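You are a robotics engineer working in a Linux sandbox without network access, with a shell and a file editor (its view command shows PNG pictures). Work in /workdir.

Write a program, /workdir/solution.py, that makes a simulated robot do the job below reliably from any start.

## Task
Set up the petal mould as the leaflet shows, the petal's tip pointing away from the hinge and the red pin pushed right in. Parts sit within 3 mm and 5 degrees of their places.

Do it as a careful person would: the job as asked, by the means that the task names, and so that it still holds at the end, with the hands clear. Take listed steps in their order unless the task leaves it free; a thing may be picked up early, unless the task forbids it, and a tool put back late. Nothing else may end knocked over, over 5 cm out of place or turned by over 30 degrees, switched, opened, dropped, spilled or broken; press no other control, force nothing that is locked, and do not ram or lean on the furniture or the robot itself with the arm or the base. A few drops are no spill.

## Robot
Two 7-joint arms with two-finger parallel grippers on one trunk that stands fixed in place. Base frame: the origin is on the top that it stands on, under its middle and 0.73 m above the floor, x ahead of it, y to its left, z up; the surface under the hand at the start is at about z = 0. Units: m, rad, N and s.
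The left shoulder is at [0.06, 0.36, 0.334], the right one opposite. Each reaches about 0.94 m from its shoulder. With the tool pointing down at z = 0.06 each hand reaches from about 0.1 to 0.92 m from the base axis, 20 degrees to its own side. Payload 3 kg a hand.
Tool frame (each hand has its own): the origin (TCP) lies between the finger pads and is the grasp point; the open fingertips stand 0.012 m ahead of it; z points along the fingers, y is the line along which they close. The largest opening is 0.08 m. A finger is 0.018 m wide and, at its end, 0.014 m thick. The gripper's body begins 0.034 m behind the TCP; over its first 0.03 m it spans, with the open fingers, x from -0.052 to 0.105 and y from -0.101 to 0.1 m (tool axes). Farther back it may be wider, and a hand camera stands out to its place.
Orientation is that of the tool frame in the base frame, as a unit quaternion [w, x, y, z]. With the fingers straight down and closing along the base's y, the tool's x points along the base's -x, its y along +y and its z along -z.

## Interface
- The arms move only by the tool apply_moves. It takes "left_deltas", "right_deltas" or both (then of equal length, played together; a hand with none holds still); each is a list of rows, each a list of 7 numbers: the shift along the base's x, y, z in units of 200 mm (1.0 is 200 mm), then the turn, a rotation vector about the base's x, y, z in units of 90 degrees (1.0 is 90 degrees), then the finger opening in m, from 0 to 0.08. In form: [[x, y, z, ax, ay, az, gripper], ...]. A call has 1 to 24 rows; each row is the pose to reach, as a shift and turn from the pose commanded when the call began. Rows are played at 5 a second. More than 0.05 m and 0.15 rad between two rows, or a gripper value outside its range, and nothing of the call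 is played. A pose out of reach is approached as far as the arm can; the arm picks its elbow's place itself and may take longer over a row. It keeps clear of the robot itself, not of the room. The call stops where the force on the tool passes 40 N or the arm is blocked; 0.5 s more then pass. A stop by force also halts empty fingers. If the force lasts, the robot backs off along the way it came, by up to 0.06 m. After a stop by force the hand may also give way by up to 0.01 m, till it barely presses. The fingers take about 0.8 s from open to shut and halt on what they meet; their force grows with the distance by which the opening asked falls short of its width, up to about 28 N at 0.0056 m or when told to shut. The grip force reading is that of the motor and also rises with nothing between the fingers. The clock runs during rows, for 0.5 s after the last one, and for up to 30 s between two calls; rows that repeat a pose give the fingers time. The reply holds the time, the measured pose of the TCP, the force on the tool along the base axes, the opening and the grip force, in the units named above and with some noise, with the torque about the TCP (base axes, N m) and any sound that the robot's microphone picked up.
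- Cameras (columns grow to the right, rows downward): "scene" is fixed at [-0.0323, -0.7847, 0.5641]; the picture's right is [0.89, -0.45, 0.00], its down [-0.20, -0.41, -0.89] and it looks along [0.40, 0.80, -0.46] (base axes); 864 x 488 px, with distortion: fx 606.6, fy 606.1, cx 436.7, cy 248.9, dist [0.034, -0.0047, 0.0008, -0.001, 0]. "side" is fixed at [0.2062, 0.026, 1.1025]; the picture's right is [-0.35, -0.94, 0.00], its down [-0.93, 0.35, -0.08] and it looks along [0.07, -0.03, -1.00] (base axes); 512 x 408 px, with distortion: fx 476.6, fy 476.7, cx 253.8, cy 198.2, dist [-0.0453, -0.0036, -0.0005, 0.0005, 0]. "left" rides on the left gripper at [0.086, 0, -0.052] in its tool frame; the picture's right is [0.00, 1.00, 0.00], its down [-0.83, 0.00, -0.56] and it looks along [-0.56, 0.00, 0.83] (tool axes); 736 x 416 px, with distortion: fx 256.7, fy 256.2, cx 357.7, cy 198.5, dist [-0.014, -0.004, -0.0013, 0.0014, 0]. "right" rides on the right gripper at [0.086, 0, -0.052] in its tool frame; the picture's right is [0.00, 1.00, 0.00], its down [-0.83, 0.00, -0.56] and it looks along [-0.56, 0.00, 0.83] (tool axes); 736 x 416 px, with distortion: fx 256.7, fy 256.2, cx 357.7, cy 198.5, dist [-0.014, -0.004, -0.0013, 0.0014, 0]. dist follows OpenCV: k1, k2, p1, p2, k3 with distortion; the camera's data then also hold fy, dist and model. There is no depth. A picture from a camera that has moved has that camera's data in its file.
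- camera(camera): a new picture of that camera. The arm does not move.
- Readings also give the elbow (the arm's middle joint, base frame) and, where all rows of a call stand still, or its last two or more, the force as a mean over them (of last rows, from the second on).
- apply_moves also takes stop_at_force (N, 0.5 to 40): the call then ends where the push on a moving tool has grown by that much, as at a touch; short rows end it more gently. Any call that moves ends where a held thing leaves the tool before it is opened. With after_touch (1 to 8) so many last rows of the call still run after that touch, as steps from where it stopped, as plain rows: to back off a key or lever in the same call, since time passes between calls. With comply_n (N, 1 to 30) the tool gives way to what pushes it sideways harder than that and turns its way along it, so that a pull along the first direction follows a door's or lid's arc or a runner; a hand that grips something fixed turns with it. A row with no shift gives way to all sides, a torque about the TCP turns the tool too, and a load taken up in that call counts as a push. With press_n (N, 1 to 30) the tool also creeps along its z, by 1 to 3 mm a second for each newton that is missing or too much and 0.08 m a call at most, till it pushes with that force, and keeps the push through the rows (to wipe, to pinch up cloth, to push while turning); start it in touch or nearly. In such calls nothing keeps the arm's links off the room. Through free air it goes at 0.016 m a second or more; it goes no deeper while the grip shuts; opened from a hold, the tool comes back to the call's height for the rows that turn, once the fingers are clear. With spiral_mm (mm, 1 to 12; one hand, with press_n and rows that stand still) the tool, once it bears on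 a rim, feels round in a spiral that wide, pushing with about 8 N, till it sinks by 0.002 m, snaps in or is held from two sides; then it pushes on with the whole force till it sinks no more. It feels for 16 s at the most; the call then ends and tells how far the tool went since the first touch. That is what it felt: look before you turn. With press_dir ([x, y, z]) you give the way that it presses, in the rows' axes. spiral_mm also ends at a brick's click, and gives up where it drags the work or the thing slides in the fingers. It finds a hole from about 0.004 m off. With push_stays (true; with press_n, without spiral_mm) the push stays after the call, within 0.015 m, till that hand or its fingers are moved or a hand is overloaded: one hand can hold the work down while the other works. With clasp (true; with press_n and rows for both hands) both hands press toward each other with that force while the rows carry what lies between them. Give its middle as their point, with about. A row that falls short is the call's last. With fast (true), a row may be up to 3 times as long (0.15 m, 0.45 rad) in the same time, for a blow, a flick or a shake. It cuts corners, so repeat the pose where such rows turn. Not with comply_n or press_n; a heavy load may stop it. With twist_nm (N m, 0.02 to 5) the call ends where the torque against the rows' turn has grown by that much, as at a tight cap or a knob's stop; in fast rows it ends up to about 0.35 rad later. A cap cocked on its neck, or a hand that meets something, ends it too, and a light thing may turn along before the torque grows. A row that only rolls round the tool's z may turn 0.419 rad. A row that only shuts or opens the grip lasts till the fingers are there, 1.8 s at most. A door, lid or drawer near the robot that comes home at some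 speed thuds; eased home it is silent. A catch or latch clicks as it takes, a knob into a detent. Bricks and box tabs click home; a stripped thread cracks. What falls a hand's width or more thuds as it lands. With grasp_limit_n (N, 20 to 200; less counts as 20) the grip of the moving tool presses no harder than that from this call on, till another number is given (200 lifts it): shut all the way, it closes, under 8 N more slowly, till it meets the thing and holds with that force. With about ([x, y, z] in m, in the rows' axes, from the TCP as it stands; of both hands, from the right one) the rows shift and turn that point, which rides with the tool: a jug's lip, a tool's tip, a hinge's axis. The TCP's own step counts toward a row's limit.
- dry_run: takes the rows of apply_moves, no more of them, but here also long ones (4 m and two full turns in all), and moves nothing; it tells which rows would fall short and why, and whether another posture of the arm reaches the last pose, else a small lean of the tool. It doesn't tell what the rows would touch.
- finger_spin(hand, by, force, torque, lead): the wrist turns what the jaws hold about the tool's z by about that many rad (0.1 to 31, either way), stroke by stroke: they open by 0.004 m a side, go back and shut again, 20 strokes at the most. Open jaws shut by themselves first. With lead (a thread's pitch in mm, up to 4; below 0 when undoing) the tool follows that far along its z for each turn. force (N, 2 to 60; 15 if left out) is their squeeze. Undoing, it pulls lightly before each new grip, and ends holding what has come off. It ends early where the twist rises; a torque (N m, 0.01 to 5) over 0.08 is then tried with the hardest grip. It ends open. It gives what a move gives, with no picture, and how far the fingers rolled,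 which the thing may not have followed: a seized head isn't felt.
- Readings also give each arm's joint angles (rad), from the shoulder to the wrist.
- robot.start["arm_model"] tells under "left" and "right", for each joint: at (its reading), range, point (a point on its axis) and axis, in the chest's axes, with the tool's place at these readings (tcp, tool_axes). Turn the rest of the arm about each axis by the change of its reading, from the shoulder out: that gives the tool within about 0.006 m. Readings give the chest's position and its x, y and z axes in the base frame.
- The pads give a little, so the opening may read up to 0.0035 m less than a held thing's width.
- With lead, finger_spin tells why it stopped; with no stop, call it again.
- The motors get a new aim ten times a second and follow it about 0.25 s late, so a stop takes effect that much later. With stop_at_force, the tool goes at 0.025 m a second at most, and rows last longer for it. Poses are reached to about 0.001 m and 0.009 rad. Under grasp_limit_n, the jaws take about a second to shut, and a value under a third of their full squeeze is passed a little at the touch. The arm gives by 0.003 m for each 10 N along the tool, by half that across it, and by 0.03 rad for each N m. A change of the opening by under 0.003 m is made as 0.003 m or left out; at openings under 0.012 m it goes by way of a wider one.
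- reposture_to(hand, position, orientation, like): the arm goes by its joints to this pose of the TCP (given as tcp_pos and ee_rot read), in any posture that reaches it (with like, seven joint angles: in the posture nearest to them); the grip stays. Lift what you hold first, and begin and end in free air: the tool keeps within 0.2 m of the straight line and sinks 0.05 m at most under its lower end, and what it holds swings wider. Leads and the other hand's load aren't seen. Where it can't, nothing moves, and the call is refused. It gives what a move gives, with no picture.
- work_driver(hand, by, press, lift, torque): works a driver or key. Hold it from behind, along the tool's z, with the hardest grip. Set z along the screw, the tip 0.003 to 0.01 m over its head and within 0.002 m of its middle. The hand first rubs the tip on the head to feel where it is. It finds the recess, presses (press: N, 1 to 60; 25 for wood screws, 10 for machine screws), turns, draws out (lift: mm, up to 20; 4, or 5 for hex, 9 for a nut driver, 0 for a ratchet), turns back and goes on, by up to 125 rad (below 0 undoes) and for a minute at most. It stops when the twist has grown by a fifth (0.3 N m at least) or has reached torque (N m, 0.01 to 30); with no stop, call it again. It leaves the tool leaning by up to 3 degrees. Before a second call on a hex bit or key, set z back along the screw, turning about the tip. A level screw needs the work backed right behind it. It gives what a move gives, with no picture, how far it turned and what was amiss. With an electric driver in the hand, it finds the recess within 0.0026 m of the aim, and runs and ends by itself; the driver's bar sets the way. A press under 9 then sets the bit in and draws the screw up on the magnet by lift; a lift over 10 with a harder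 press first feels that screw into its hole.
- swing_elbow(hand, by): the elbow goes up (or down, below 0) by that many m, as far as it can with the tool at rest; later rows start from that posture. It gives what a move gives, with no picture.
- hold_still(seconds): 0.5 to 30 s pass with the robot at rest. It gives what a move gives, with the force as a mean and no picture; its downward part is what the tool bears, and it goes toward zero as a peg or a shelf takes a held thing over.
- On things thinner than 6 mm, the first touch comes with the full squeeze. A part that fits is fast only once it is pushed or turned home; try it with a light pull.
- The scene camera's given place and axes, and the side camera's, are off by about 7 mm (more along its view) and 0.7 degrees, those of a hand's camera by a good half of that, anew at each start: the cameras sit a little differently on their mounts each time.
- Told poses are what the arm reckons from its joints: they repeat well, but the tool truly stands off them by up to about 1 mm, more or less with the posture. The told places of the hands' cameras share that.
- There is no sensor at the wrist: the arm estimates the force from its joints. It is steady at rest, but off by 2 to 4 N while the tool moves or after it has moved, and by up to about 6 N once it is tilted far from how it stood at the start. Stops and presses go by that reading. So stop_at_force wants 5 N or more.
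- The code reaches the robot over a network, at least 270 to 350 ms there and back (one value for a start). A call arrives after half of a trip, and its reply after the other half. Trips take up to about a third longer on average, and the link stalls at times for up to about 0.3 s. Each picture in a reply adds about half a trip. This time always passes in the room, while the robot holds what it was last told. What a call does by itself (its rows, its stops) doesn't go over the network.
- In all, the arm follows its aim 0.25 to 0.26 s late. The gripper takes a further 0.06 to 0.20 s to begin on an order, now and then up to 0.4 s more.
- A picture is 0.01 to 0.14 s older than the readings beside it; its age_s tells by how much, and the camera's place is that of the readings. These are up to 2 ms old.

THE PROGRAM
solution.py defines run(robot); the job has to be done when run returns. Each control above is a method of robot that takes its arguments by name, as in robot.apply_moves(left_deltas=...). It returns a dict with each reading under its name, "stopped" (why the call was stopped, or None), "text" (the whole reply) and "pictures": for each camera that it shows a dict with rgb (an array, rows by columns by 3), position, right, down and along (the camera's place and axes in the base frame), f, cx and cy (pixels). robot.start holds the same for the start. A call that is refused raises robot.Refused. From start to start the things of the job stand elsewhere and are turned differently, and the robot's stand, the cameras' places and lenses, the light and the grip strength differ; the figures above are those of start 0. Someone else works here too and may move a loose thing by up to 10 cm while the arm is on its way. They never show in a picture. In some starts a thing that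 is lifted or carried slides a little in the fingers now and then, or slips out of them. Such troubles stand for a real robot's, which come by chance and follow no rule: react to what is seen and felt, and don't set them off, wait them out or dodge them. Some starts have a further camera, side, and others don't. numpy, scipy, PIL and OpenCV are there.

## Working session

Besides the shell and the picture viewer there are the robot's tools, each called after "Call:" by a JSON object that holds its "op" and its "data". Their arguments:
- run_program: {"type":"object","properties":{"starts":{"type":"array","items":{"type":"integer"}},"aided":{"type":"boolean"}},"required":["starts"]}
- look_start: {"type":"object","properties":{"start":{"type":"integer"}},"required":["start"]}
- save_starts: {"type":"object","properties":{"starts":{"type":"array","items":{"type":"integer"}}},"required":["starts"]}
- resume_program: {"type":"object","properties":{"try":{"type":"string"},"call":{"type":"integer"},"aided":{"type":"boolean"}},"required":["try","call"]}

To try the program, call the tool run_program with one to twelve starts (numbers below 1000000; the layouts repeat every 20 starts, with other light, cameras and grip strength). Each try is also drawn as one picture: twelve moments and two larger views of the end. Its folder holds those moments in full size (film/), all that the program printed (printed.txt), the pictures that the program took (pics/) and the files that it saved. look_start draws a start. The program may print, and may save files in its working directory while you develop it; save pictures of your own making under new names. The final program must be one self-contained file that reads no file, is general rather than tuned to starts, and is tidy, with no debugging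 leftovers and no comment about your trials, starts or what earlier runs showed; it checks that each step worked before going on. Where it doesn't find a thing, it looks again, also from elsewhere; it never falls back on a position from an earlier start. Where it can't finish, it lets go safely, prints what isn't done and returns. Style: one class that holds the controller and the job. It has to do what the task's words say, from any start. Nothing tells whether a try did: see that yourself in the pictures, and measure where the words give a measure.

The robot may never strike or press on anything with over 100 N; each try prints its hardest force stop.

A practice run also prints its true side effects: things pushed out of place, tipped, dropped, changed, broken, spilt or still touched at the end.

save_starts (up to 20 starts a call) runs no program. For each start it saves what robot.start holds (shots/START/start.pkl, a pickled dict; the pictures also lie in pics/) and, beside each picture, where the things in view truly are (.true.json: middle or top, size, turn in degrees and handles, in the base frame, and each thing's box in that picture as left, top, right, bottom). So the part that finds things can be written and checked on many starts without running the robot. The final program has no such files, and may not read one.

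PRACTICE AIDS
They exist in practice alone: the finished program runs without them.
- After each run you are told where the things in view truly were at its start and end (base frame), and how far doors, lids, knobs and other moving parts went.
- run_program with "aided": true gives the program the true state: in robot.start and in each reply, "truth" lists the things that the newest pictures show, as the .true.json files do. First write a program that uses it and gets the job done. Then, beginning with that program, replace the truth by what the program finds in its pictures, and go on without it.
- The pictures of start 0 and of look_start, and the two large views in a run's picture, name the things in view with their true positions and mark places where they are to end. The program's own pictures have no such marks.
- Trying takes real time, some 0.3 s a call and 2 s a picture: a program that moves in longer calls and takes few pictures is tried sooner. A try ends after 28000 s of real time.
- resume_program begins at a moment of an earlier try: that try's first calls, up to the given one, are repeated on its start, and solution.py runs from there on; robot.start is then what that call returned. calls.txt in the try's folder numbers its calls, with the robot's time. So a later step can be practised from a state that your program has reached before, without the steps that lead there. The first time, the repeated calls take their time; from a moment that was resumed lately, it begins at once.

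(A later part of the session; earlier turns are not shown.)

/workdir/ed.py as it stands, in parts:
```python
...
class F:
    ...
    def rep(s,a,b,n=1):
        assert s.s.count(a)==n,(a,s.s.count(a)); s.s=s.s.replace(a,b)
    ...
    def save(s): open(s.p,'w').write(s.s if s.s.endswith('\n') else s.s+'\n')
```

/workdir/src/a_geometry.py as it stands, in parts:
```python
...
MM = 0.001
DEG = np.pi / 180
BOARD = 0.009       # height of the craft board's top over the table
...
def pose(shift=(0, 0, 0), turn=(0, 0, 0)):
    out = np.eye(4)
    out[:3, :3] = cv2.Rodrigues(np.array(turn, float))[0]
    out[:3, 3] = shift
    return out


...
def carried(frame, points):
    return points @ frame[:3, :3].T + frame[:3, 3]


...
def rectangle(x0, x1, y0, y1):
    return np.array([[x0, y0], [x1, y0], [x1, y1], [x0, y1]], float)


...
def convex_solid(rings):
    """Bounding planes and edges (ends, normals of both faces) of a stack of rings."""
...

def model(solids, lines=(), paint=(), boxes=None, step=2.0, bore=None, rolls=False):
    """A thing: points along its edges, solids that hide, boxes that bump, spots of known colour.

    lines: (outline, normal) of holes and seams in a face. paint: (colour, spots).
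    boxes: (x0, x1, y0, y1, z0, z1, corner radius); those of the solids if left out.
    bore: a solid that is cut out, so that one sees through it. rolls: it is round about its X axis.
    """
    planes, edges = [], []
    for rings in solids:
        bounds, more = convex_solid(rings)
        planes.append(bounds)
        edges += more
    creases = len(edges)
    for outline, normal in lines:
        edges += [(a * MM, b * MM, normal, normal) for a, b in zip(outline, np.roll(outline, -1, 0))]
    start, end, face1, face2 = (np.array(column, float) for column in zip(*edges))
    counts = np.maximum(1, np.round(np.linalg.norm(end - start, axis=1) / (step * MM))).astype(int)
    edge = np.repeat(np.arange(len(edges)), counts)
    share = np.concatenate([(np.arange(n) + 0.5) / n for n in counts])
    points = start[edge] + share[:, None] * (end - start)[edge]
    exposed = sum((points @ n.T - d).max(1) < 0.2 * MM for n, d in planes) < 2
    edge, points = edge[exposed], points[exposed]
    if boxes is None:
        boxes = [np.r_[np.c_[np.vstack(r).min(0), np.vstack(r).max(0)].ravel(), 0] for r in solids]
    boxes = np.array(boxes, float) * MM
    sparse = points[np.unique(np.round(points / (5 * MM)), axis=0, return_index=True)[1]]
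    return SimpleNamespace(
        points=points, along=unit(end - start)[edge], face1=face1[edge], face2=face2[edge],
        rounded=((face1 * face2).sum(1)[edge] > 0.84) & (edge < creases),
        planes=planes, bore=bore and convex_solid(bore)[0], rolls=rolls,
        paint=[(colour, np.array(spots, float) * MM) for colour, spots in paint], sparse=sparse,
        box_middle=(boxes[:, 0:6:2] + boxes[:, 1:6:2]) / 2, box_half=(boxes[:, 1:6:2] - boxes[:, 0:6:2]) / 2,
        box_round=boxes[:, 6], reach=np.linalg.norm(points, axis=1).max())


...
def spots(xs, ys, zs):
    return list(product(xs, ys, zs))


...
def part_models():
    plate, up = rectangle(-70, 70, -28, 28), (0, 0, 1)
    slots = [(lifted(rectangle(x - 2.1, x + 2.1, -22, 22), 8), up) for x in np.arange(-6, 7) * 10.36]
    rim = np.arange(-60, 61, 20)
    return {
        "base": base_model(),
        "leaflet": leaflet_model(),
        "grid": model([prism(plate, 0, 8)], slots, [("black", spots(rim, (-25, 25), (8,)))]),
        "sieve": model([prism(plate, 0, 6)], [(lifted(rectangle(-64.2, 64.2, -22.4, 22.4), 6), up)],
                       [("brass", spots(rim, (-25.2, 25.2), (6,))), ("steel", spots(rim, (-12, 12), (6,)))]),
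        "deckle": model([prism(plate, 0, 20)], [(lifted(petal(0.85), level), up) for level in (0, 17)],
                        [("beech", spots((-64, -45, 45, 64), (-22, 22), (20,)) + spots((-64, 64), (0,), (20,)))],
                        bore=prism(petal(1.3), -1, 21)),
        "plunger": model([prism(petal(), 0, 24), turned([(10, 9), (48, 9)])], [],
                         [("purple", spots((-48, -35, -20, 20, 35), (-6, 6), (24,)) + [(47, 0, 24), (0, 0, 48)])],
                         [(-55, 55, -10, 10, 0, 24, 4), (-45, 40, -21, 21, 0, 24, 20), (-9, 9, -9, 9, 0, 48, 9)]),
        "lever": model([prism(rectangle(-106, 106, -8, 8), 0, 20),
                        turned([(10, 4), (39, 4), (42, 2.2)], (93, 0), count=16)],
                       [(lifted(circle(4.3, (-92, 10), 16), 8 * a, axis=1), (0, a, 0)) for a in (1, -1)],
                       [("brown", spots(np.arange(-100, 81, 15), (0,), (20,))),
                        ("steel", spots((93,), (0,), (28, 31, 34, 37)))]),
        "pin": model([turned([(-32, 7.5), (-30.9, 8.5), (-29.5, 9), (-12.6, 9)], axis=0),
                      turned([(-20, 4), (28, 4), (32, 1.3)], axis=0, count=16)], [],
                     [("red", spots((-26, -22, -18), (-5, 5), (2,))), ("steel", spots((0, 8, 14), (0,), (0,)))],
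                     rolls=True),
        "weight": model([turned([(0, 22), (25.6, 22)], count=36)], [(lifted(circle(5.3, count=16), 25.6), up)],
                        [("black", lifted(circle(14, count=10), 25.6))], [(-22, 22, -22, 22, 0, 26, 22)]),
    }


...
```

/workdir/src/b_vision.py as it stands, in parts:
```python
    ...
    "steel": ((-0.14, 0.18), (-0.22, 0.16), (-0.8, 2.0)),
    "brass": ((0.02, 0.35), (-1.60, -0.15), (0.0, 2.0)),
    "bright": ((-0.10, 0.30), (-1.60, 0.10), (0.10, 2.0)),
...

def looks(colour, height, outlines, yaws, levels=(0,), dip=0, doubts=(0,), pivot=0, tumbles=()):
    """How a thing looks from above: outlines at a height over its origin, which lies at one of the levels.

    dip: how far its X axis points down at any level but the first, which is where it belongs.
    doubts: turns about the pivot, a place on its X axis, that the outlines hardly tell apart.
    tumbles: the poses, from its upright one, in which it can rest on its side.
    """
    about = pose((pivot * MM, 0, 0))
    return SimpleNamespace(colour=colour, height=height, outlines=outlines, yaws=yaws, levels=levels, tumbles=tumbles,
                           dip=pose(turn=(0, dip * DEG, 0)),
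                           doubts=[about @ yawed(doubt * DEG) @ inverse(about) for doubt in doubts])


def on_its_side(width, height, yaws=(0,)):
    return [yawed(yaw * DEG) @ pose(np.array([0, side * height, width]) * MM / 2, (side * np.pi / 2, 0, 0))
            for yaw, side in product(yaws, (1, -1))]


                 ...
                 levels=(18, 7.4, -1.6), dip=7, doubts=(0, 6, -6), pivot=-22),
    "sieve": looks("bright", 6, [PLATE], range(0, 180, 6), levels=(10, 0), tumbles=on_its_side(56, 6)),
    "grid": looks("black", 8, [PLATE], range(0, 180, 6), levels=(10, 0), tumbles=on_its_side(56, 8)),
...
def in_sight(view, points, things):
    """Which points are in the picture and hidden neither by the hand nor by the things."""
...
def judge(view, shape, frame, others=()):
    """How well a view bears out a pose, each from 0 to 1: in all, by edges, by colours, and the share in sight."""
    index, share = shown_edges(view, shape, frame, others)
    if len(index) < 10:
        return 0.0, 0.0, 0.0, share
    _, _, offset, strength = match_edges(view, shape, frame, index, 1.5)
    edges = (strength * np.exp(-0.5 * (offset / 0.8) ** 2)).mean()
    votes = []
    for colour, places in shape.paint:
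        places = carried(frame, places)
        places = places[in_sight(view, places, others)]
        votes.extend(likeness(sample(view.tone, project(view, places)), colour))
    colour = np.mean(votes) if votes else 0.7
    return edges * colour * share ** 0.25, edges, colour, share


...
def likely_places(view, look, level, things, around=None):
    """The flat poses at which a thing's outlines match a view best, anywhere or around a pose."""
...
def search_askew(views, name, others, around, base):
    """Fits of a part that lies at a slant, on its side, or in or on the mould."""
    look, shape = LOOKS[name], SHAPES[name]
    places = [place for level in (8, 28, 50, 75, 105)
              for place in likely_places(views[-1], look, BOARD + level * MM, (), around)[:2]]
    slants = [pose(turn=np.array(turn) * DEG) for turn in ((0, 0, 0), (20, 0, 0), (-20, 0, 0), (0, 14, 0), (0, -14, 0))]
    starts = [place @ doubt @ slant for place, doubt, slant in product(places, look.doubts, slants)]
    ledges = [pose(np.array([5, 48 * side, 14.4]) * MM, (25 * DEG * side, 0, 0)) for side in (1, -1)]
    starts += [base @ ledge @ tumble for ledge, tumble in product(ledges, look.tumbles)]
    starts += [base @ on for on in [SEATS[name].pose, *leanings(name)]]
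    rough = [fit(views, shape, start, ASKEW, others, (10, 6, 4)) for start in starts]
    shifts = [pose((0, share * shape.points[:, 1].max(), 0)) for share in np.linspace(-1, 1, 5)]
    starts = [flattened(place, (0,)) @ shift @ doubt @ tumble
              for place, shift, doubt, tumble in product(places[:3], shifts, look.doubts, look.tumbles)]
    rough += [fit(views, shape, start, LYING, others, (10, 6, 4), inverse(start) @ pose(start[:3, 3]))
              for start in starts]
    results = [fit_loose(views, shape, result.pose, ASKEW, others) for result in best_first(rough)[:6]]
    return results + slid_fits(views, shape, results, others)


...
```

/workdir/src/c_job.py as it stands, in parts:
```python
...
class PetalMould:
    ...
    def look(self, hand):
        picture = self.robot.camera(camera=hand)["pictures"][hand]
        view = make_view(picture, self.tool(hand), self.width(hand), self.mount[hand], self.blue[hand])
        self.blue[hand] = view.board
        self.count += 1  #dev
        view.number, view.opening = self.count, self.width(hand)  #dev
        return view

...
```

```bash
cd /workdir; sed -n 800,1150p src/c_job.py; cat t_see.py; cat build.sh; cat ed.py
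```

```text
    def over(self, hand, tool):
        """The lowest free pose that is well above a pose."""
        tool = raised(tool, 0.075)
        while tool[2, 3] < 0.25 and not self.is_free(hand, [tool, tool], 0.015):
            tool = raised(tool, 0.01)
        return tool

    def drag(self, name, way):
        """Draws a part along under the fingertips."""
        hand, tool = way.hand, self.where[name] @ way.grip.pose
        self.log("NOTE drag", name, np.round(way.drag / MM))  #dev
        self.set_fingers(hand, way.opening)
        if not self.travel(hand, raised(tool, 0.03)):
            return
        touched = self.touch(hand, raised(tool, 0.007)) or self.touch(hand, raised(tool, -0.007))
        strokes = int(np.ceil(np.linalg.norm(way.drag) / 0.04)) if touched else 0
        for _ in range(strokes):
            shares = np.clip(np.linspace(-0.1, 1, 23), 0, 1) / strokes
            if not self.play(hand, [pose(share * way.drag) @ self.aimed[hand] for share in shares],
                             press_n=5, press_dir=[0, 0, -1]):
                break
            self.aimed[hand] = self.tool(hand)
        self.where[name] = pose((*(self.tool(hand) - tool)[:2, 3], 0)) @ self.where[name]
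        self.glide(hand, raised(self.aimed[hand], 0.04))

    def pick(self, name, way):
        """Grips and lifts a part. True if it is in the fingers."""
        hand, grip = way.hand, way.grip
        self.set_fingers(hand, way.opening)
        tool = self.off_the_board(self.where[name] @ grip.pose, way.opening)
        if not self.travel(hand, tool @ backing(grip)):
            return False
        short = pose((0, 0, -1.5 * MM))
        self.glide(hand, tool @ short, stop_at_force=8)
        view = self.look(hand)
        seen = fit([view], SHAPES[name], self.where[name], slack_of((2, 2, 1), (0.5, 0.5, 1)), self.things(name))
        self.log("check", view.number, show(inverse(self.where[name]) @ seen.pose), grade(seen))  #dev
        self.shot(view, (name, seen.pose))  #dev
        tool = self.off_the_board(seen.pose @ grip.pose, way.opening)
        if rank_in_shade(seen) > 0.45 and near(self.tool(hand), tool @ short, 4 * MM, 4 * DEG):
            self.where[name] = seen.pose
            self.glide(hand, tool, stop_at_force=8)
            self.set_fingers(hand, 0.0)
            self.held = SimpleNamespace(name=name, hand=hand, grip=grip, width=self.width(hand) + 1.5 * MM,
                                        lay=seen.pose, pose=inverse(self.tool(hand)) @ seen.pose)
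            gripped = abs(self.held.width - grip.width) < (0.3 * grip.width if grip.rough else 3.5 * MM)
            clear = self.drawn_out() if self.in_guides(name, seen.pose) else raised(self.aimed[hand], 0.02)
            if gripped and self.glide(hand, clear) and self.holds():
                del self.where[name]
                return True
            self.held = None
            self.set_fingers(hand, way.opening)
        self.glide(hand, self.aimed[hand] @ backing(grip))
        return False

    def let_go(self):
        """Opens the fingers a little and takes them off the part."""
        held, self.held = self.held, None
        self.where[held.name] = self.tool(held.hand) @ held.pose
        self.set_fingers(held.hand, held.width + 0.010)
        self.glide(held.hand, self.aimed[held.hand] @ backing(held.grip))

    def put_down(self, frame):
        """Sets the held part down at a pose, or lets go if it has slipped. False if it is still in the fingers."""
        held, hand = self.held, self.held.hand
        room = self.merit(hand, frame @ inverse(held.pose), held.width + 0.008, held.name, margin=0)
        if self.holds() and room >= 0 and self.travel(hand, raised(frame, 0.025) @ inverse(held.pose)):
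            self.see_held(self.look(hand))
            tool = self.off_the_board(raised(frame, -1.5 * MM) @ inverse(held.pose), round(held.width, 3))
            if self.glide(hand, raised(tool, 0.02), stop_at_force=6):
                self.glide(hand, tool, stop_at_force=6)
        elif self.holds():
            return False
        self.let_go()
        return True

    def places_for(self, held):
        """Free poses on the board at which a held part can be set down, those handiest for its next grip first."""
        name, shape, now = held.name, SHAPES[held.name], self.tool(held.hand) @ held.pose
        slant, settled, ways = resting(shape, inverse(held.pose), held.width), np.eye(4), self.ways_in(name)
        if tumbled(shape, slant) and tumbled(shape, held.lay):
            slant = settled = grounded(shape, yawed(-yaw_of(held.lay)) @ pose(turn=turn_of(held.lay)))
            ways = righting(shape, held.lay, SIDES)[:40]

        def room(frame):
            return self.merit(held.hand, frame @ slant @ inverse(held.pose), held.width + 0.01, name)

        def next_grip(frame):
            return self.best_pick(name, frame @ settled, ways)

        def roomy():
            return (frame for frame in self.free_spots(name, now) if room(frame) >= 0)

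        handy = sorted(islice(filter(next_grip, roomy()), 80),
                       key=lambda frame: 5 * apart(frame, now)[0] - room(frame) - next_grip(frame).merit)
        return [frame @ slant for frame in handy or islice(roomy(), 20)]

    def put_aside(self):
        """Sets the held part down on a free spot, or else on what is right below it."""
        hand, places = self.held.hand, self.places_for(self.held)
        self.log("NOTE put aside", self.held.name, places and show(places[0]))  #dev
        if not any(self.put_down(place) for place in places[:20]):
            self.glide(hand, raised(self.aimed[hand], BOARD - self.aimed[hand][2, 3]), stop_at_force=6)
            self.let_go()

    def put_back(self):
        """Sets the held part down where it lay, if that was a steady place."""
        lay = self.held.lay
        if not self.holds():
            self.let_go()
        elif tilt_of(lay) > 8 * DEG or lay[2, 3] > BOARD + 0.02 or not self.put_down(lay):
            self.put_aside()

    def aim(self, spin, offset):
        """The tool's pose that puts the held part at an offset, in the base's axes, from its seat."""
        return self.where["base"] @ pose(offset) @ SEATS[self.held.name].pose @ spin @ inverse(self.held.pose)

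    def drawn_out(self):
        """The tool's pose that draws the held part straight back out of its guides."""
        name, hand = self.held.name, self.held.hand
        out, along = SEATS[name].way_out, self.off_seat(name, self.tool(hand) @ self.held.pose)[0]
        return pose(self.where["base"][:3, :3] @ (out - along * unit(out))) @ self.aimed[hand]

    def line_up(self, spin):
        """Measures the base from beside it, then brings the held part in front of its guides."""
        name, hand = self.held.name, self.held.hand
        beside = SEATS[name].way_out + ((0, -0.01, 0.03) if name == "pin" else (0, 0.075, 0.03))
        for _ in range(3):
            if not self.travel(hand, self.aim(spin, beside)):
                return False
            view = self.look(hand)
            if not self.see_held(view):
                return False
            if self.see_base(view):
                break
            self.spot("base", [self.look(either) for either in SIDES], anywhere=True)
        else:
            return False
        if name == "weight":
            self.see_lever(view)
        gap = 0.008 * unit(SEATS[name].way_out)
        if not self.travel(hand, self.aim(spin, self.way_out(name) + gap)):
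            return False
        for _ in range(3):
            view = self.look(hand)
            if not self.see_held(view):
                return False
            self.see_base(view, slack=0.4)
            if name == "weight":
                self.see_lever(view)
            out = self.way_out(name)
            self.log("off", show(inverse(self.aim(spin, out) @ self.held.pose) @ view.tool @ self.held.pose))  #dev
            steady = near(view.tool, self.aim(spin, out + gap), 2.5 * MM, 1.5 * DEG)
            if not self.steer(hand, self.aim(spin, out if steady else out + gap)):
                return False
            if steady:
                return True
        return False

    def insert(self, spin):
        """Puts the held part in its seat. True if it went all the way, or the pin through both cheeks."""
        name, hand = self.held.name, self.held.hand
        for _ in range(3):
            if not self.line_up(spin):
                return False
            overshoot = -(0.3 if name == "pin" else 1.2) * MM * unit(SEATS[name].way_out)
            self.steer(hand, self.aim(spin, overshoot), stop_at_force=8)
            if not self.holds():
                return False
            view = self.look(hand)
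            if name != "pin":
                self.see_held(view)
            self.see_base(view, slack=1.0)
            short = self.off_seat(name, view.tool @ self.held.pose)[0]
            self.log("short", np.round(np.array(self.off_seat(name, view.tool @ self.held.pose)) / (MM, MM, DEG), 1))  #dev
            if short < (10 if name == "pin" else 2) * MM:
                return True
            if not self.glide(hand, self.drawn_out()):
                return False
        return False

    def leans_in(self, name):
        """True if a plate lies with one long edge down in the guides and the other up on them."""
        on = inverse(self.where["base"]) @ self.where[name]
        return 9 * DEG < tilt_of(on) < 55 * DEG and any(
            near(on @ spin, leaning, 8 * MM, 10 * DEG) for leaning, spin in product(leanings(name), SEATS[name].spins))

    def tip_in(self, name, way):
        """Pushes a leaning plate's upper edge with one of the open fingers, till it drops between the guides."""
        hand, base, tool = way.hand, self.where["base"], self.goal(name) @ way.spin @ way.grip.pose
        if not self.study(name, hand, yaw_of(tool)) or not self.leans_in(name):
            return
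        edge = max(carried(inverse(base) @ self.where[name], SHAPES[name].sparse)[:, 1], key=abs)
        tool = raised(tool, base[2, 3] + 0.038 - lowest(hand_model(OPEN).sparse, tool))
        start, end = (pose(base[:3, 1] * np.sign(edge) * (finger - OPEN / 2)) @ tool
                      for finger in (abs(edge) + 7 * MM, 28.3 * MM))
        self.log("NOTE tip in", name, round(edge / MM, 1))  #dev
        if self.travel(hand, raised(start, 0.045)):
            if self.glide(hand, start, stop_at_force=6) and not self.touch(hand, end):
                self.where[name] = self.goal(name)
            self.glide(hand, raised(start, 0.045))

    def press_pin(self):
        """Pinches the pin home between its head and the far cheek, so that the loose base takes no push."""
        pinches = [tool_pose(np.array([-86.4, -10, 92]) * MM, heading * DEG) for heading in (-5, 175)]
        pinch, hand = max(product(pinches, SIDES), key=lambda way: min(ease(way[1], self.where["base"] @ way[0]), 0.3))
        self.withdraw()
        if not self.travel(hand, self.where["base"] @ raised(pinch, 0.06)) or not self.see_base(self.look(hand)):
            return hand
        self.glide(hand, self.where["base"] @ raised(pinch, 0.035))
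        if self.glide(hand, self.where["base"] @ pinch, stop_at_force=8):
            self.set_fingers(hand, 0.0)
            self.play(hand, [self.aimed[hand]] * 3)
            self.log("pinched", self.width(hand), self.reply[hand + "_grip_force"])  #dev
            self.set_fingers(hand, OPEN)
        self.glide(hand, raised(self.aimed[hand], 0.04))
        return hand

    def inspect(self, name, hand):
        """Looks at a part from above the mould. True if it sits in its seat."""
        heading = yaw_of(self.where["base"]) + (np.pi if hand == "left" else 0)
        height = max(0.135, self.goal(name)[2, 3] + 0.07)
        place = self.goal(name)[:3, 3] * (1, 1, 0) + (0, 0, height)
        if self.opening[hand] < OPEN:
            self.set_fingers(hand, OPEN)
        if not self.travel(hand, tool_pose(place, heading, 10 * DEG)):
            return False
        view = self.look(hand)
        if not self.see_base(view):
            return False
        shape, others = SHAPES[name], self.things(name)
        home = fit([view], shape, self.goal(name), SEATED, others, spans=(3, 2, 1.5))
        starts = [self.where[name] @ doubt for doubt in LOOKS[name].doubts]
        rivals = [fit([view], shape, start, slack_of((2, 2, 2), (1, 1, 2)), others) for start in starts]
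        seen = max([home] + rivals, key=lambda result: result.rank + 0.03 * (result is home))
        along, across, angle = self.off_seat(name, seen.pose)
        self.log("inspect", name, view.number, show(inverse(self.goal(name)) @ seen.pose), grade(seen), [round(r.rank, 2) for r in [home] + rivals])  #dev
        self.shot(view, (name, seen.pose))  #dev
        if seen.rank < FOUND:
            return False
        self.where[name] = seen.pose
        if name == "pin":
            sits = -3 * MM < along < 0.7 * MM and across < 4 * MM
        else:
            sits = -4 * MM < along < 2 * MM and across < 2.5 * MM and angle < (9 if name == "weight" else 3) * DEG
        if sits:
            self.seated[name] = inverse(self.where["base"]) @ self.where.pop(name)
        return sits

    def settle(self, name, hand):
        """Checks a part that is in its guides, and presses a proud pin home. True if it sits in its seat."""
        for _ in range(3):
            if not self.in_guides(name, self.where[name]) or self.inspect(name, hand):
                break
            along, across, _ = self.off_seat(name, self.where[name])
            if name != "pin" or along > 0.018 or across > 4 * MM:
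                break
            hand = self.press_pin()
        return name in self.seated

    # ------------------------------------------------------------ the job

    def move(self, name, plan):
        """Tries to bring a part to where it is easier to take. False if the plan has no way to."""
        if plan(SIDES) is None:
            return False
        way = self.approach(name, plan)
        if way and way.drag is not None:
            self.drag(name, way)
        elif way and self.pick(name, way):
            self.log("aside", name, way.spot is not None and show(way.spot))  #dev
            if way.spot is None or not self.put_down(way.spot):
                self.put_aside()
        return True

    def make_room(self, name):
        """Moves a part that can't be taken to its seat as it lies, or else what hinders that."""
        if not self.move(name, partial(self.way_to_move, name)):
            any(self.move(other, partial(self.way_to_move, other, away_from=name)) for other in self.hinderers(name))

    def bring(self, name, ways, first):
        """One attempt to take a part to its seat, or else to where it is easier to take."""
        def plan(hands):
            return self.best_pick(name, self.where[name], [way for way in ways if way.hand in hands])

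        way = plan(SIDES)
        if first and way and way.merit < ways[0].merit + 0.7 and self.move(name, partial(self.way_aside, name)):
            return
        way = self.approach(name, plan)
        if way is None:
            if plan(SIDES) is None:
                self.make_room(name)
        elif self.pick(name, way):
            if self.insert(way.spin):
                self.let_go()
                self.settle(name, way.hand)
            else:
                self.put_back()

    def fit_part(self, name):
        pushes = 0
        for attempt in range(24):
            self.save_state()  #dev
            if not self.find(name):
                raise RuntimeError(f"the {name} was not found")
            ways = self.ways_in(name)
            if not ways:
                self.make_room(min(self.gaps(name), default=name,
                                   key=lambda other: self.gap(name, self.goal(name), other)))
            elif pushes < 3 and self.leans_in(name):
                pushes += 1
                self.tip_in(name, ways[0])
            elif not self.settle(name, ways[0].hand):
                self.bring(name, ways, first=attempt == 0)
            self.survey()
            if name in self.seated:
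                return
        raise RuntimeError(f"the {name} could not be put in")

    def work(self):
        try:
            if RESUME:  #dev
                import pickle  #dev
                vars(self).update(pickle.load(open(RESUME, "rb")))  #dev
                self.stands = {n.split()[0] + " stand": s for n, s in self.stands.items()}  #dev
                self.survey()  #dev
            else:  #dev
                self.prepare()  #dev
            #final self.prepare()
            for name in SEATS:
                if name not in self.seated:
                    self.fit_part(name)
        except RuntimeError as trouble:  #dev
        #final except Exception as trouble:
            print(f"Stopped: {trouble}. Not in place:", ", ".join(name for name in SEATS if name not in self.seated))
            if self.held:
                self.put_back()
            self.withdraw()


RESUME = None  #dev
DROPS = 0  #dev


def run(robot):
    PetalMould(robot).work()
"""t_see.py RUN name state n1,n2 ... : search a part in saved views (stereo if joined by a comma)"""
from t_dig import *
run,name=sys.argv[1:3]; j=load(f'runs/{run}/state{sys.argv[3]}.pkl'); j.log=lambda *a: print(*[np.round(x) if isinstance(x,np.ndarray) else x for x in a]); j.shot=lambda *a: None
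S=pickle.load(open(f'runs/{run}/shots.pkl','rb')); ims=[]
for a in sys.argv[4:]:
    views=[]
    for n in map(int,a.split(',')):
        v,_=RV(run,n); v.number=n
        if not any(s[0]==n for s in S):
            hand=v.file
            v.camera=v.told@j.mount['left' if 'left' in hand else 'right']
        views.append(v)
    t=time.time(); last=j.where.get(name); j.spot(name,views,anywhere=last is None,together=True); print('   ',np.round(show(j.where[name])),'%.0fs'%(time.time()-t))
    ims+=[draw(v,[(M[name],j.where[name])],1) for v in views]
    if last is not None: j.where[name]=last
mont(ims,'v/m.png',2)
#!/bin/bash
# build.sh [final | dev [RUN/stateN.pkl]] ; DROPS=p build.sh injects drops
cd /workdir
if [ "$1" = final ]; then
  cat src/a_geometry.py src/b_vision.py src/c_job.py | grep -v '#dev$' | sed 's/#final //' | python3 -c "
import sys,re
s=sys.stdin.read()
s=re.sub(r'\n{4,}','\n\n\n',s); s=re.sub(r'\n{3,}(    \S)',r'\n\n\1',s)
sys.stdout.write(s)" > solution.py
else cat src/a_geometry.py src/b_vision.py src/c_job.py > solution.py; fi
if [ -n "$2" ]; then sed -i "s#^RESUME = None#RESUME = '/workdir/runs/$2'#" solution.py; fi
if [ -n "$DROPS" ]; then sed -i "s#^DROPS = 0#DROPS = $DROPS#" solution.py; fi
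python3 -m py_compile solution.py && wc -l solution.py
import re
class F:
    def __init__(s,p): s.p='src/'+p; s.s=open(s.p).read()
    def rep(s,a,b,n=1):
        assert s.s.count(a)==n,(a,s.s.count(a)); s.s=s.s.replace(a,b)
    def method(s,name,new):
        m=re.search(r'    def '+name+r'\(self.*?(?=\n    def |\n    # ---|\n\nRESUME)',s.s,re.S)
        s.s=s.s[:m.start()]+new.strip('\n')+'\n'+s.s[m.end():]
    def func(s,name,new):
        m=re.search(r'^def '+name+r'\(.*?(?=\n\n\n|\Z)',s.s,re.S|re.M)
        s.s=s.s[:m.start()]+new.strip('\n')+s.s[m.end():]
    def save(s): open(s.p,'w').write(s.s if s.s.endswith('\n') else s.s+'\n')
```

```bash
cd /workdir; cp -r src src_bak_1220; python3 - <<'E'
from ed import F
a=F('a_geometry.py')
a.rep('''def model(solids, lines=(), paint=(), boxes=None, step=2.0, bore=None, rolls=False):''','''def model(solids, lines=(), paint=(), boxes=None, step=2.0, bore=None, rolls=False, rims=()):''')
a.rep('''rolls: it is round about its X axis.
''','''rolls: it is round about its X axis.
    rims: the paint that shows instead when a thin plate stands on a long edge.
''')
a.rep('''        planes=planes, bore=bore and convex_solid(bore)[0], rolls=rolls,
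        paint=[(colour, np.array(spots, float) * MM) for colour, spots in paint], sparse=sparse,
''','''        planes=planes, bore=bore and convex_solid(bore)[0], rolls=rolls, sparse=sparse, paint=paint, rims=rims,
''')
a.rep('''    boxes = np.array(boxes, float) * MM
''','''    boxes = np.array(boxes, float) * MM
    paint, rims = ([(colour, np.array(places, float) * MM) for colour, places in coat] for coat in (paint, rims))
''')
a.rep('''("steel", spots(rim, (-12, 12), (6,)))]),''','''("steel", spots(rim, (-12, 12), (6,)))],
                       rims=[("brass", spots(rim, (-28, 28), (3,)))]),''')
a.save()
b=F('b_vision.py')
b.rep('''    votes = []
    for colour, places in shape.paint:
        places = carried(frame, places)
        places = places[in_sight(view, places, others)]
''','''    votes, on_edge = [], shape.rims and abs(frame[2, 1]) > 0.85
    for colour, places in shape.rims if on_edge else shape.paint:
        places = carried(frame, places)
        places = places[in_sight(view, places, [(shape, frame), *others] if on_edge else others)]
''')
b.rep('''(-1.60, -0.15), (0.0, 2.0)),''','''(-1.60, -0.15), (-0.15, 2.0)),''')
b.save()
E
./build.sh; python3 t_see.py 047_start232 sieve 129 128 129 134,136 163,165
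```

```text
1915 solution.py
spot sieve 128 [350. -51.  32.  72.  91.] rank 0.56 e 0.70 c 1.00 s 0.79 MOVED
    [350. -51.  32.  72.  91.] 12s
spot sieve 129 [518. -10.  51.  93.  22.] rank 0.27 e 0.74 c 0.53 s 0.81 MOVED
    [364.  -8.  28.  73.  22.] 10s
spot sieve 136 [252.  25.  60. -81. 115.] rank 0.35 e 0.52 c 1.00 s 0.59 MOVED
    [364.  -8.  28.  73.  22.] 18s
spot sieve 165 [246.  34.  66. -90. 125.] rank 0.11 e 0.69 c 0.32 s 0.83 MOVED
    [364.  -8.  28.  73.  22.] 19s
```

```bash
cd /workdir; cat t_dig.py; cat t_tmp.py; grep -n "sieve" runs/047_start232/log.txt | sed -n 1,200p | cut -c1-170 | awk -F'[[ ]' '$3>=120' | head -40
```

```text
from dev import *
import sys
from t_plan import R
def load(f):
    j=PetalMould(R()); vars(j).update(pickle.load(open(f,'rb'))); j.tool=lambda h: j.station(h)
    j.stands={n.split()[0]+" stand":(STANDS[n.split()[0]],T) for n,(s,T) in j.stands.items()}
    return j
def desc(w,j,n):
    t=j.where[n]@w.grip.pose
    return f'{w.hand} tcp {np.round(t[:3,3]*1000)} head {np.degrees(yaw_of(t)):.0f} tilt {180-np.degrees(tilt_of(t)):.0f} w {w.grip.width*1000:.0f} o {w.opening*1000:.0f} m {w.merit:.1f}'+' ROUGH'*w.grip.rough
if __name__=='__main__':
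  for a in sys.argv[1:]:
    f=a if a.endswith('pkl') else sorted(glob.glob(f'runs/{a}/state*.pkl'),key=lambda f:int(f.split('state')[1][:-4]))[-1]
    j=load(f); n=[n for n in SEATS if n not in j.seated][0]; done=[]
    def approach(o,plan):
        w=plan(SIDES)
        if w is None: print('   study',o); return None
        s='   '+o+' '+desc(w,j,o)
        if hasattr(w,'spin'): done.append(1); s+=' IN'
        elif w.drag is not None: s+=f' DRAG {np.round(w.drag*1000)}'; j.where[o]=flattened(pose(w.drag)@j.where[o],(0,))
        elif w.spot is not None: s+=f' TO {np.round(show(w.spot))}'; j.where[o]=w.spot
        else: s+=' rest %.0f'%np.degrees(tilt_of(resting(M[o],w.grip.pose,w.grip.width))); j.where[o]=next(j.free_spots(o,j.where[o]))
        print(s,'%.0fs'%(time.time()-t))
    j.approach=approach
    print(f,n,np.round(show(j.where[n])))
    for k in range(6):
        t=time.time()
        try: j.bring(n,j.ways_in(n),False)
        except RuntimeError as e: print('   !!',e); break
        if done: break
from t_dig import *
for f in ('runs/041_start175/state119.pkl','runs/041_start175/state144.pkl','runs/041_start168/state120.pkl'):
    j=load(f); name='sieve'; shape=M[name]; lying=j.where[name]
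    print(f,np.round(show(lying)),{k:np.round(show(v)[:4]).tolist() for k,v in j.where.items() if k in('weight','plunger','pin')})
    presses=[way for way in any_hand(SEATS[name].presses, SIDES) if tilt_of(lying @ way.grip.pose) > 155 * DEG]
    print(len(presses),[round(j.merit(w.hand,raised(lying@w.grip.pose,0.004),w.grip.width,name),2) for w in presses])
    level, holds = flattened(lying, (0,)), j.ways_in(name) + any_hand(SEATS[name].all_grips, SIDES)
    n=0
    for move in j.slides(name):
        spot=pose(move)@level; c=clearance(shape,spot,j.obstacles(name))
        if c<0.006: continue
        later=j.best_pick(name,spot,holds); n+=1
        if later or n%3==0: print('  ',np.round(move*1000),round(c*1000),later and round(later.merit,2), later and [round(min(j.merit(w.hand,pose(s*move)@raised(lying@w.grip.pose,0.004),w.grip.width,name) for s in (0,.5,1)),1) for w in presses])
9:[6 9s] spot sieve 6 [365.6, -261.4, 19.5, -0.0, -0.0, 90.1] rank 0.92 e 0.92 c 1.00 s 1.00 
67:[54 156s] way sieve right [0.0, 0.0, 12.8, 0.0, 180.0, 0.0] 0.072 4.0 
70:[58 164s] spot sieve 58 [365.6, -260.0, 18.9, -0.0, 0.0, 90.0] rank 0.94 e 0.95 c 1.00 s 0.97 
86:[74 192s] spot sieve 73 [349.5, 14.8, 28.6, 3.0, -4.2, 92.3] rank 0.86 e 0.96 c 1.00 s 1.00 MOVED
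89:[74 192s] NOTE study sieve
92:[78 210s] spot sieve 78 [349.6, 14.7, 28.8, 3.0, -4.4, 92.3] rank 0.85 e 0.96 c 1.00 s 0.96 
117:[103 286s] spot sieve 102 [363.9, -5.4, 29.9, -22.3, -6.1, 73.6] rank 0.82 e 0.92 c 1.00 s 1.00 MOVED
119:[103 286s] NOTE study sieve
122:[107 298s] spot sieve 107 [364.4, -7.1, 28.2, -22.6, -6.2, 73.6] rank 0.87 e 0.97 c 1.00 s 1.00 
123:[107 298s] way sieve left [-68.5, 0.5, 1.6, -159.3, 2.0, -11.1] 0.063 -0.4 ROUGH
126:[111 310s] spot sieve 111 [364.1, -7.4, 28.6, -22.2, -6.0, 73.5] rank 0.83 e 0.95 c 0.99 s 0.98 
127:[111 310s] way sieve left [58.6, 0.1, 2.6, -159.7, 1.9, -11.0] 0.063 -0.01 ROUGH
130:[115 317s] spot sieve 115 [364.2, -7.4, 28.4, -22.2, -5.9, 73.4] rank 0.84 e 0.95 c 0.99 s 0.98 
143:[129 342s] spot sieve 128 [335.2, 92.6, 32.2, -73.7, -69.6, 69.8] rank 0.36 e 0.81 c 0.56 s 1.00 MOVED
144:[129 342s] spot sieve 128 [366.8, -6.3, 37.1, -75.9, -55.6, 56.7] rank 0.54 e 0.86 c 0.75 s 1.00 MOVED
146:[129 342s] NOTE study sieve
152:[136 388s] spot sieve 136 [181.3, 46.7, 37.5, -70.0, -70.1, 68.5] rank 0.40 e 0.84 c 0.81 s 0.29 MOVED
153:[136 388s] way sieve left [-68.5, 0.5, 1.5, -159.5, 2.1, -11.6] 0.071 0.09 ROUGH
156:[140 409s] spot sieve 140 [531.6, -39.2, 41.0, 68.8, 68.9, 68.7] rank 0.16 e 0.61 c 0.46 s 0.78 MOVED
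160:[145 430s] spot sieve 144 [302.0, 92.3, 18.2, 3.3, 3.8, 89.7] rank 0.33 e 0.76 c 1.00 s 0.30 MOVED
161:[145 430s] spot sieve 144 [365.1, 3.4, 47.4, -70.2, -57.6, 53.8] rank 0.35 e 0.59 c 0.75 s 1.00 MOVED
163:[145 430s] NOTE study sieve
166:[149 468s] spot sieve 149 [318.5, 36.9, 51.5, 86.5, -87.3, -55.6] rank 0.16 e 0.49 c 0.55 s 0.83 MOVED
167:[149 468s] way sieve left [58.6, 0.1, 2.7, -159.5, 2.1, -11.6] 0.063 -0.04 ROUGH
170:[153 490s] spot sieve 153 [526.2, -77.2, 25.8, 25.2, 25.3, 87.1] rank 0.19 e 0.52 c 0.69 s 0.67 MOVED
173:[157 511s] spot sieve 156 [335.2, 93.2, 35.2, -69.4, -72.8, 65.4] rank 0.43 e 0.88 c 0.60 s 1.00 MOVED
174:[157 511s] spot sieve 156 [335.2, 94.2, 35.0, -68.9, -73.1, 64.9] rank 0.43 e 0.88 c 0.60 s 1.00 
176:[157 511s] NOTE study sieve
179:[161 547s] spot sieve 161 [361.9, -4.7, 36.5, 76.2, 56.2, 56.5] rank 0.57 e 0.93 c 0.74 s 0.91 MOVED
180:[161 547s] way sieve left [2.9, 31.0, 3.0, 90.5, 0.1, 0.1] 0.022 1.8 ROUGH
183:[165 574s] spot sieve 165 [361.5, -5.0, 37.2, 76.4, 56.2, 56.5] rank 0.26 e 0.87 c 0.42 s 1.00 
186:[169 600s] spot sieve 168 [334.6, 103.8, 44.2, -71.9, -71.1, 67.8] rank 0.43 e 0.83 c 0.64 s 1.00 MOVED
187:[169 600s] spot sieve 168 [334.5, 104.4, 44.6, -71.9, -71.0, 67.9] rank 0.43 e 0.83 c 0.64 s 1.00 
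189:[169 600s] NOTE study sieve
193:[174 642s] spot sieve 174 [189.0, 68.9, 42.0, -67.8, -67.9, 81.2] rank 0.29 e 0.51 c 0.80 s 0.85 MOVED
194:[174 642s] way sieve left [-15.0, -33.6, 2.7, -86.0, 16.3, -15.4] 0.022 1.53 ROUGH
199:[180 674s] spot sieve 180 [260.8, -22.0, 41.8, 104.0, -0.8, -2.5] rank 0.16 e 0.77 c 0.49 s 0.57 MOVED
202:[184 696s] spot sieve 183 [335.6, 84.0, 36.5, -65.4, -76.2, 60.7] rank 0.33 e 0.86 c 0.50 s 1.00 MOVED
203:[184 696s] spot sieve 184 [536.3, -185.5, 97.5, -0.8, -1.2, -0.4] rank 0.33 e 0.60 c 0.85 s 0.83 MOVED
205:[184 696s] NOTE looking for sieve
```

View /workdir/v/m.png

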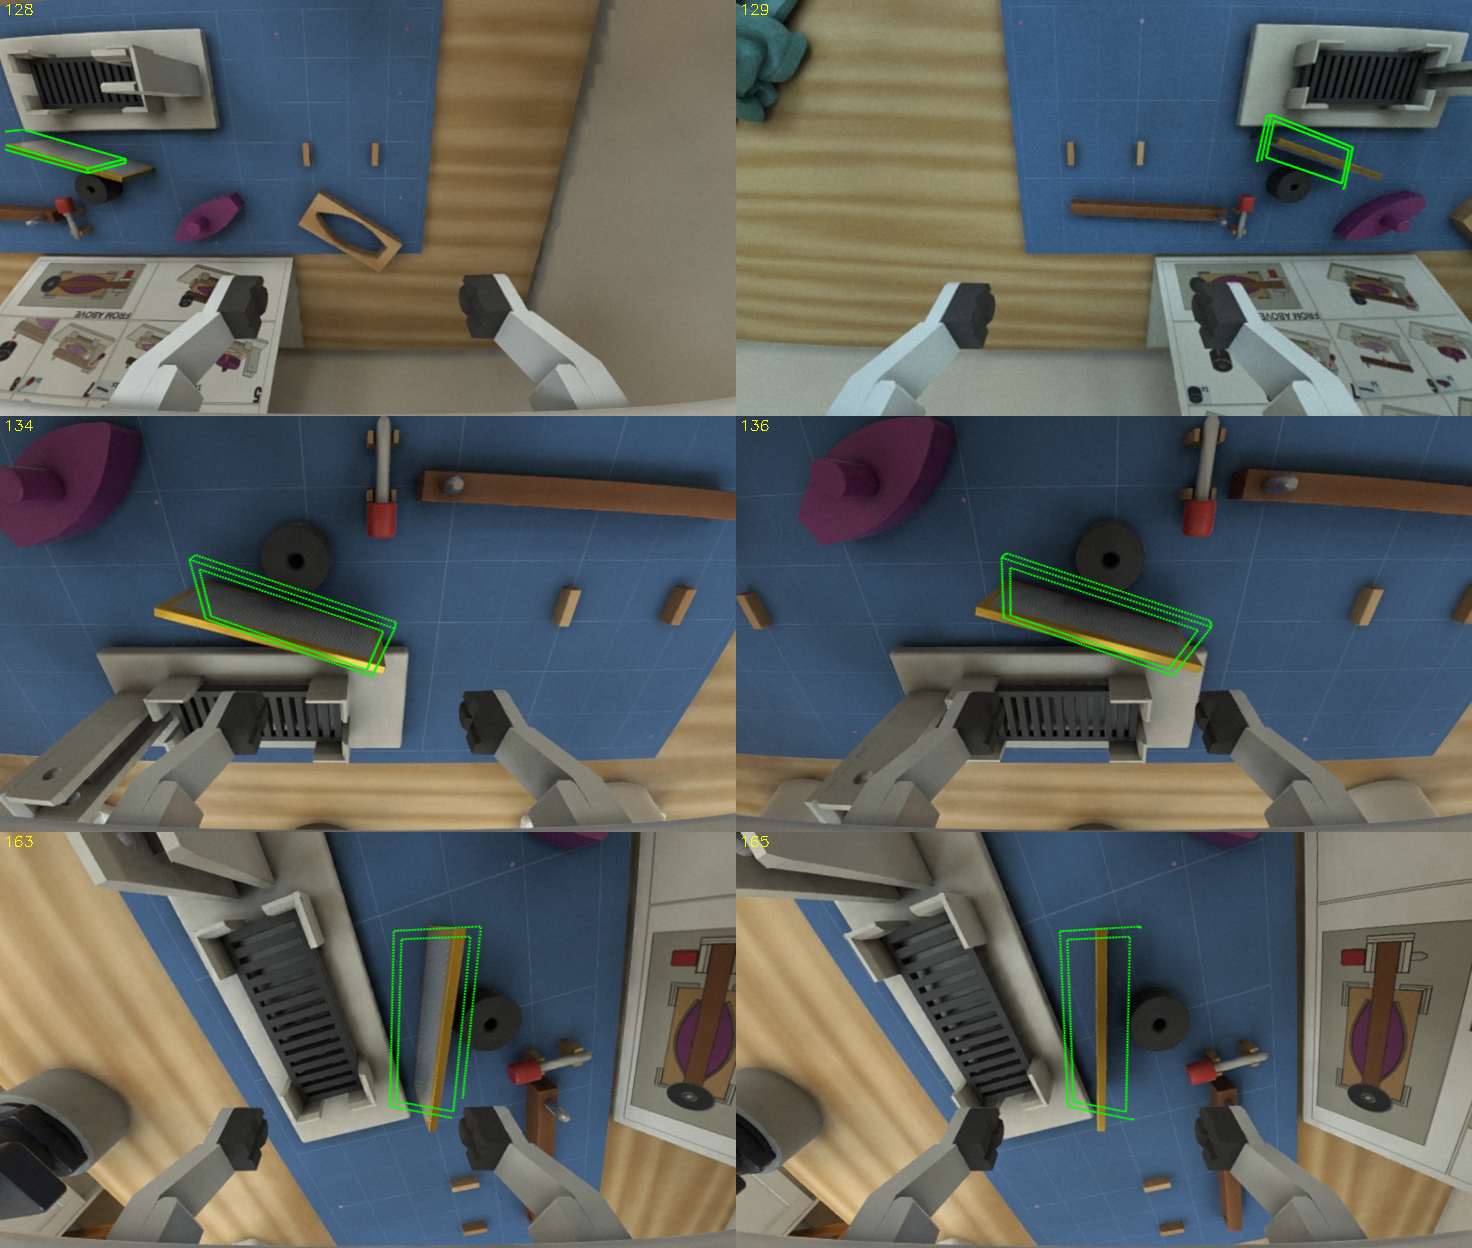

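```bash
cd /workdir; python3 - <<'E'
from ed import F
b=F('b_vision.py')
b.rep('''doubts=(0,), pivot=0, tumbles=()):''','''doubts=(0,), pivot=0, tumbles=(), rim=None):''')
b.rep('''in which it can rest on its side.
''','''in which it can rest on its side. rim: how it looks then, if thin.
''')
b.rep('''                           dip=pose(turn=(0, dip * DEG, 0)),
''','''                           rim=rim, dip=pose(turn=(0, dip * DEG, 0)),
''')
b.rep('''levels=(10, 0), tumbles=on_its_side(56, 6)),''','''levels=(10, 0), tumbles=on_its_side(56, 6),
                   rim=looks("brass", 56, [rectangle(-70, 70, -3, 3)], range(0, 180, 2))),''')
b.rep('''              for place, shift, doubt, tumble in product(places[:3], shifts, look.doubts, look.tumbles)]
''','''              for place, shift, doubt, tumble in product(places[:3], shifts, look.doubts, look.tumbles)]
    rims = [place for view in views if look.rim for place in likely_places(view, look.rim, BOARD, (), around)]
    starts += [place @ tumble for place, tumble in product(rims, look.tumbles)]
''')
b.save()
E
./build.sh; python3 t_see.py 047_start232 sieve 129 128 129 134,136 163,165 159,161 144 156 168
```

```text
1918 solution.py
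spot sieve 128 [363. -11.  32.  72.  91.] rank 0.80 e 0.90 c 1.00 s 1.00 
    [363. -11.  32.  72.  91.] 13s
spot sieve 129 [362.  -1.  34.  73.  89.] rank 0.80 e 0.90 c 1.00 s 1.00 MOVED
    [362.  -1.  34.  73.  89.] 12s
spot sieve 136 [366.  -6.  36.  73.  90.] rank 0.82 e 0.92 c 1.00 s 1.00 MOVED
    [366.  -6.  36.  73.  90.] 18s
spot sieve 165 [361.  -5.  37.  73.  90.] rank 0.76 e 0.86 c 1.00 s 1.00 MOVED
    [361.  -5.  37.  73.  90.] 21s
spot sieve 161 [362.  -5.  36.  73.  90.] rank 0.81 e 0.93 c 1.00 s 0.93 MOVED
    [362.  -5.  36.  73.  90.] 22s
spot sieve 144 [365. -17.  38.  68.  95.] rank 0.81 e 0.93 c 1.00 s 0.95 MOVED
    [365. -17.  38.  68.  95.] 11s
spot sieve 156 [363. -13.  30.  72.  90.] rank 0.78 e 0.88 c 1.00 s 1.00 
    [363. -13.  30.  72.  90.] 12s
spot sieve 168 [362. -11.  32.  72.  90.] rank 0.80 e 0.90 c 1.00 s 1.00 
    [362. -11.  32.  72.  90.] 13s
```

```bash
cd /workdir; ./build.sh dev 047_start232/state129.pkl
```

```text
1918 solution.py
```

Call:
{"op": "resume_program", "data": {"try": "runs/047_start232", "call": 129}}

```text
start 232: the program ran to its end; ended at 1007 s after 287 calls; force stops 1, the hardest at 40 N; side effects: none; picture: runs/048_start232/film.png
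truly, at the start (base frame, m): drain grid middle [0.365, 0.32, 0.023], turned -90.0 degrees; wire sieve plate middle [0.365, -0.26, 0.022], turned -90.0 degrees; petal deckle middle [0.477, 0.332, 0.019], turned -124.0 degrees; petal plunger middle [0.411, 0.088, 0.033], turned -157.0 degrees; press lever middle [0.443, -0.2, 0.03], turned 87.0 degrees; hinge pin middle [0.452, -0.07, 0.027], turned -90.0 degrees; iron weight middle [0.406, -0.015, 0.022], turned 144.0 degrees; petal mould leaflet middle [0.625, 0.03, 0.133], turned -90.0 degrees; blue craft board middle [0.35, 0.03, 0.014], turned -90.0 degrees; mould base middle [0.275, 0.035, 0.063], turned -90.0 degrees
truly, at the end (base frame, m): drain grid middle [0.275, 0.031, 0.033], turned 90.0 degrees; wire sieve plate middle [0.275, 0.03, 0.04], turned -90.0 degrees; petal deckle middle [0.274, 0.031, 0.053], turned -90.0 degrees; petal plunger middle [0.275, 0.03, 0.067], turned -89.0 degrees; press lever middle [0.275, 0.043, 0.112], turned -90.0 degrees; hinge pin middle [0.27, 0.134, 0.102], turned -90.0 degrees; iron weight middle [0.275, -0.051, 0.123], turned 97.0 degrees; mould base middle [0.275, 0.035, 0.063], turned -90.0 degrees; blue craft board middle [0.35, 0.03, 0.014], turned -90.0 degrees; petal mould leaflet middle [0.625, 0.03, 0.133], turned -90.0 degrees
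```

```bash
cd /workdir; grep -v "  move\|TEXT\|reposture\| base \| off \| held " runs/048_start232/log.txt | cut -c1-170 | head -50
```

```text
[131 343s] spot sieve 130 [362.8, -11.9, 30.6, 76.9, 56.7, 55.2] rank 0.79 e 0.89 c 1.00 s 1.00 
[131 343s] state saved
[131 343s] NOTE study sieve
[135 373s] spot sieve 135 [361.6, -4.8, 36.6, 76.6, 56.4, 56.2] rank 0.79 e 0.89 c 1.00 s 1.00 MOVED
[135 373s] way sieve left [2.9, 31.0, 3.0, 89.9, 0.1, 0.1] 0.022 1.8 ROUGH
[139 384s] spot sieve 139 [361.4, -4.9, 36.6, 76.4, 56.3, 56.4] rank 0.76 e 0.86 c 1.00 s 1.00 
[143 395s] check 143 [-0.3, -3.0, 0.3, 0.2, -0.2, 0.5] rank 0.86 e 0.86 c 1.00 s 1.00
[146 400s] aside sieve False
[146 400s] NOTE put aside sieve [275.0, 267.5, 31.1, 40.3, -39.8, -83.4]
[153 417s] spot sieve 152 [368.2, -4.7, 22.1, -25.4, -21.5, 78.6] rank 0.81 e 0.91 c 1.00 s 1.00 MOVED
[153 417s] state saved
[153 417s] NOTE study sieve
[157 448s] spot sieve 157 [368.4, -3.5, 23.3, -25.5, -21.7, 78.7] rank 0.85 e 0.96 c 1.00 s 0.99 
[157 448s] way weight left [9.0, 0.0, 24.6, 180.0, -0.0, -0.0] 0.059 1.14 ROUGH
[162 482s] spot weight 162 [406.1, -16.1, 8.8, 0.0, -0.0, 2.2] rank 0.77 e 0.79 c 1.00 s 0.89 
[166 496s] check 166 [-0.2, -0.3, -0.1, -0.0, 0.4, -0.1] rank 0.80 e 0.81 c 1.00 s 0.95
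[169 502s] aside weight False
[169 502s] NOTE put aside weight [455.0, 7.5, 9.0, 0.0, 0.0, 180.0]
[183 552s] spot sieve 183 [361.0, 1.5, 9.0, 0.0, -0.0, 89.6] rank 0.83 e 0.89 c 1.00 s 1.00 MOVED
[183 552s] state saved
[183 552s] NOTE study sieve
[190 571s] spot sieve 190 [360.6, 0.8, 8.9, -0.0, -0.0, 89.4] rank 0.78 e 0.88 c 0.96 s 1.00 
[190 571s] way sieve left [0.0, 0.0, 18.0, 127.3, 127.3, 0.0] 0.03 -0.0 
[197 599s] spot sieve 197 [360.7, 1.0, 8.9, -0.1, -0.0, 89.4] rank 0.82 e 0.92 c 1.00 s 0.83 
[197 599s] NOTE drag sieve [ 26. -15.   0.]
[208 629s] state saved
[208 629s] way sieve right [-14.0, 0.0, 14.0, 0.0, 180.0, 0.0] 0.072 2.56 
[212 637s] spot sieve 212 [385.8, -12.6, 9.0, 0.0, -0.0, 90.4] rank 0.89 e 0.96 c 1.00 s 0.96 
[217 647s] check 217 [0.4, 0.3, -0.3, -0.0, -0.2, -0.0] rank 0.94 e 0.96 c 1.00 s 0.93
[229 665s] short [-0.3  0.2  0.4]
[234 673s] inspect sieve 234 [0.6, 0.2, -0.1, 0.0, -0.0, -0.1] rank 0.89 e 0.90 c 1.00 s 0.97 [np.float64(0.89), np.float64(0.9)]
[238 678s] state saved
[238 678s] way deckle left [26.0, -0.0, 17.5, -0.0, -170.0, -0.0] 0.072 3.43 
[242 687s] spot deckle 242 [477.6, 330.9, 8.6, -0.0, -0.0, -124.5] rank 0.88 e 0.92 c 1.00 s 0.86 
[246 695s] check 246 [0.9, 0.0, 0.1, -0.0, 0.1, -0.1] rank 0.87 e 0.90 c 1.00 s 0.85
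[258 715s] short [-0.5  1.2  0.3]
[263 722s] inspect deckle 263 [0.4, -0.2, -0.2, -0.0, 0.0, 0.2] rank 0.83 e 0.84 c 1.00 s 0.95 [np.float64(0.83), np.float64(0.77), np.float64(0.68)]
[267 727s] state saved
[267 727s] way plunger left [0.0, 0.0, 41.0, 46.6, -173.9, -0.0] 0.034 4.0 
[271 734s] spot plunger 271 [455.1, 127.9, 8.6, 0.1, -0.1, -59.7] rank 0.82 e 0.82 c 1.00 s 0.98 
[275 743s] check 275 [0.4, 0.3, -0.6, 0.5, -0.6, -0.6] rank 0.68 e 0.75 c 0.98 s 0.74
[286 760s] short [-0.7  0.5  1. ]
[291 767s] inspect plunger 291 [0.3, -0.3, -1.0, 0.4, -1.0, 0.4] rank 0.80 e 0.83 c 1.00 s 0.88 [np.float64(0.73), np.float64(0.8), np.float64(0.42)]
[295 772s] state saved
[295 772s] NOTE study lever
[299 779s] spot lever 299 [443.9, -200.1, 8.7, -0.1, -0.1, 87.0] rank 0.76 e 0.89 c 0.87 s 0.99 
[299 779s] way lever right [-38.0, 0.0, 15.0, 0.0, 180.0, 0.0] 0.032 4.0 
[303 790s] spot lever 303 [444.0, -200.2, 9.1, -0.0, -0.1, 86.9] rank 0.92 e 0.92 c 1.00 s 0.99 
[307 799s] check 307 [0.1, 0.1, -0.0, -0.0, -0.2, 0.1] rank 0.79 e 0.94 c 1.00 s 0.50
[310 804s] aside lever [435.0, -192.5, 9.0, 0.0, 0.0, 120.0]
```

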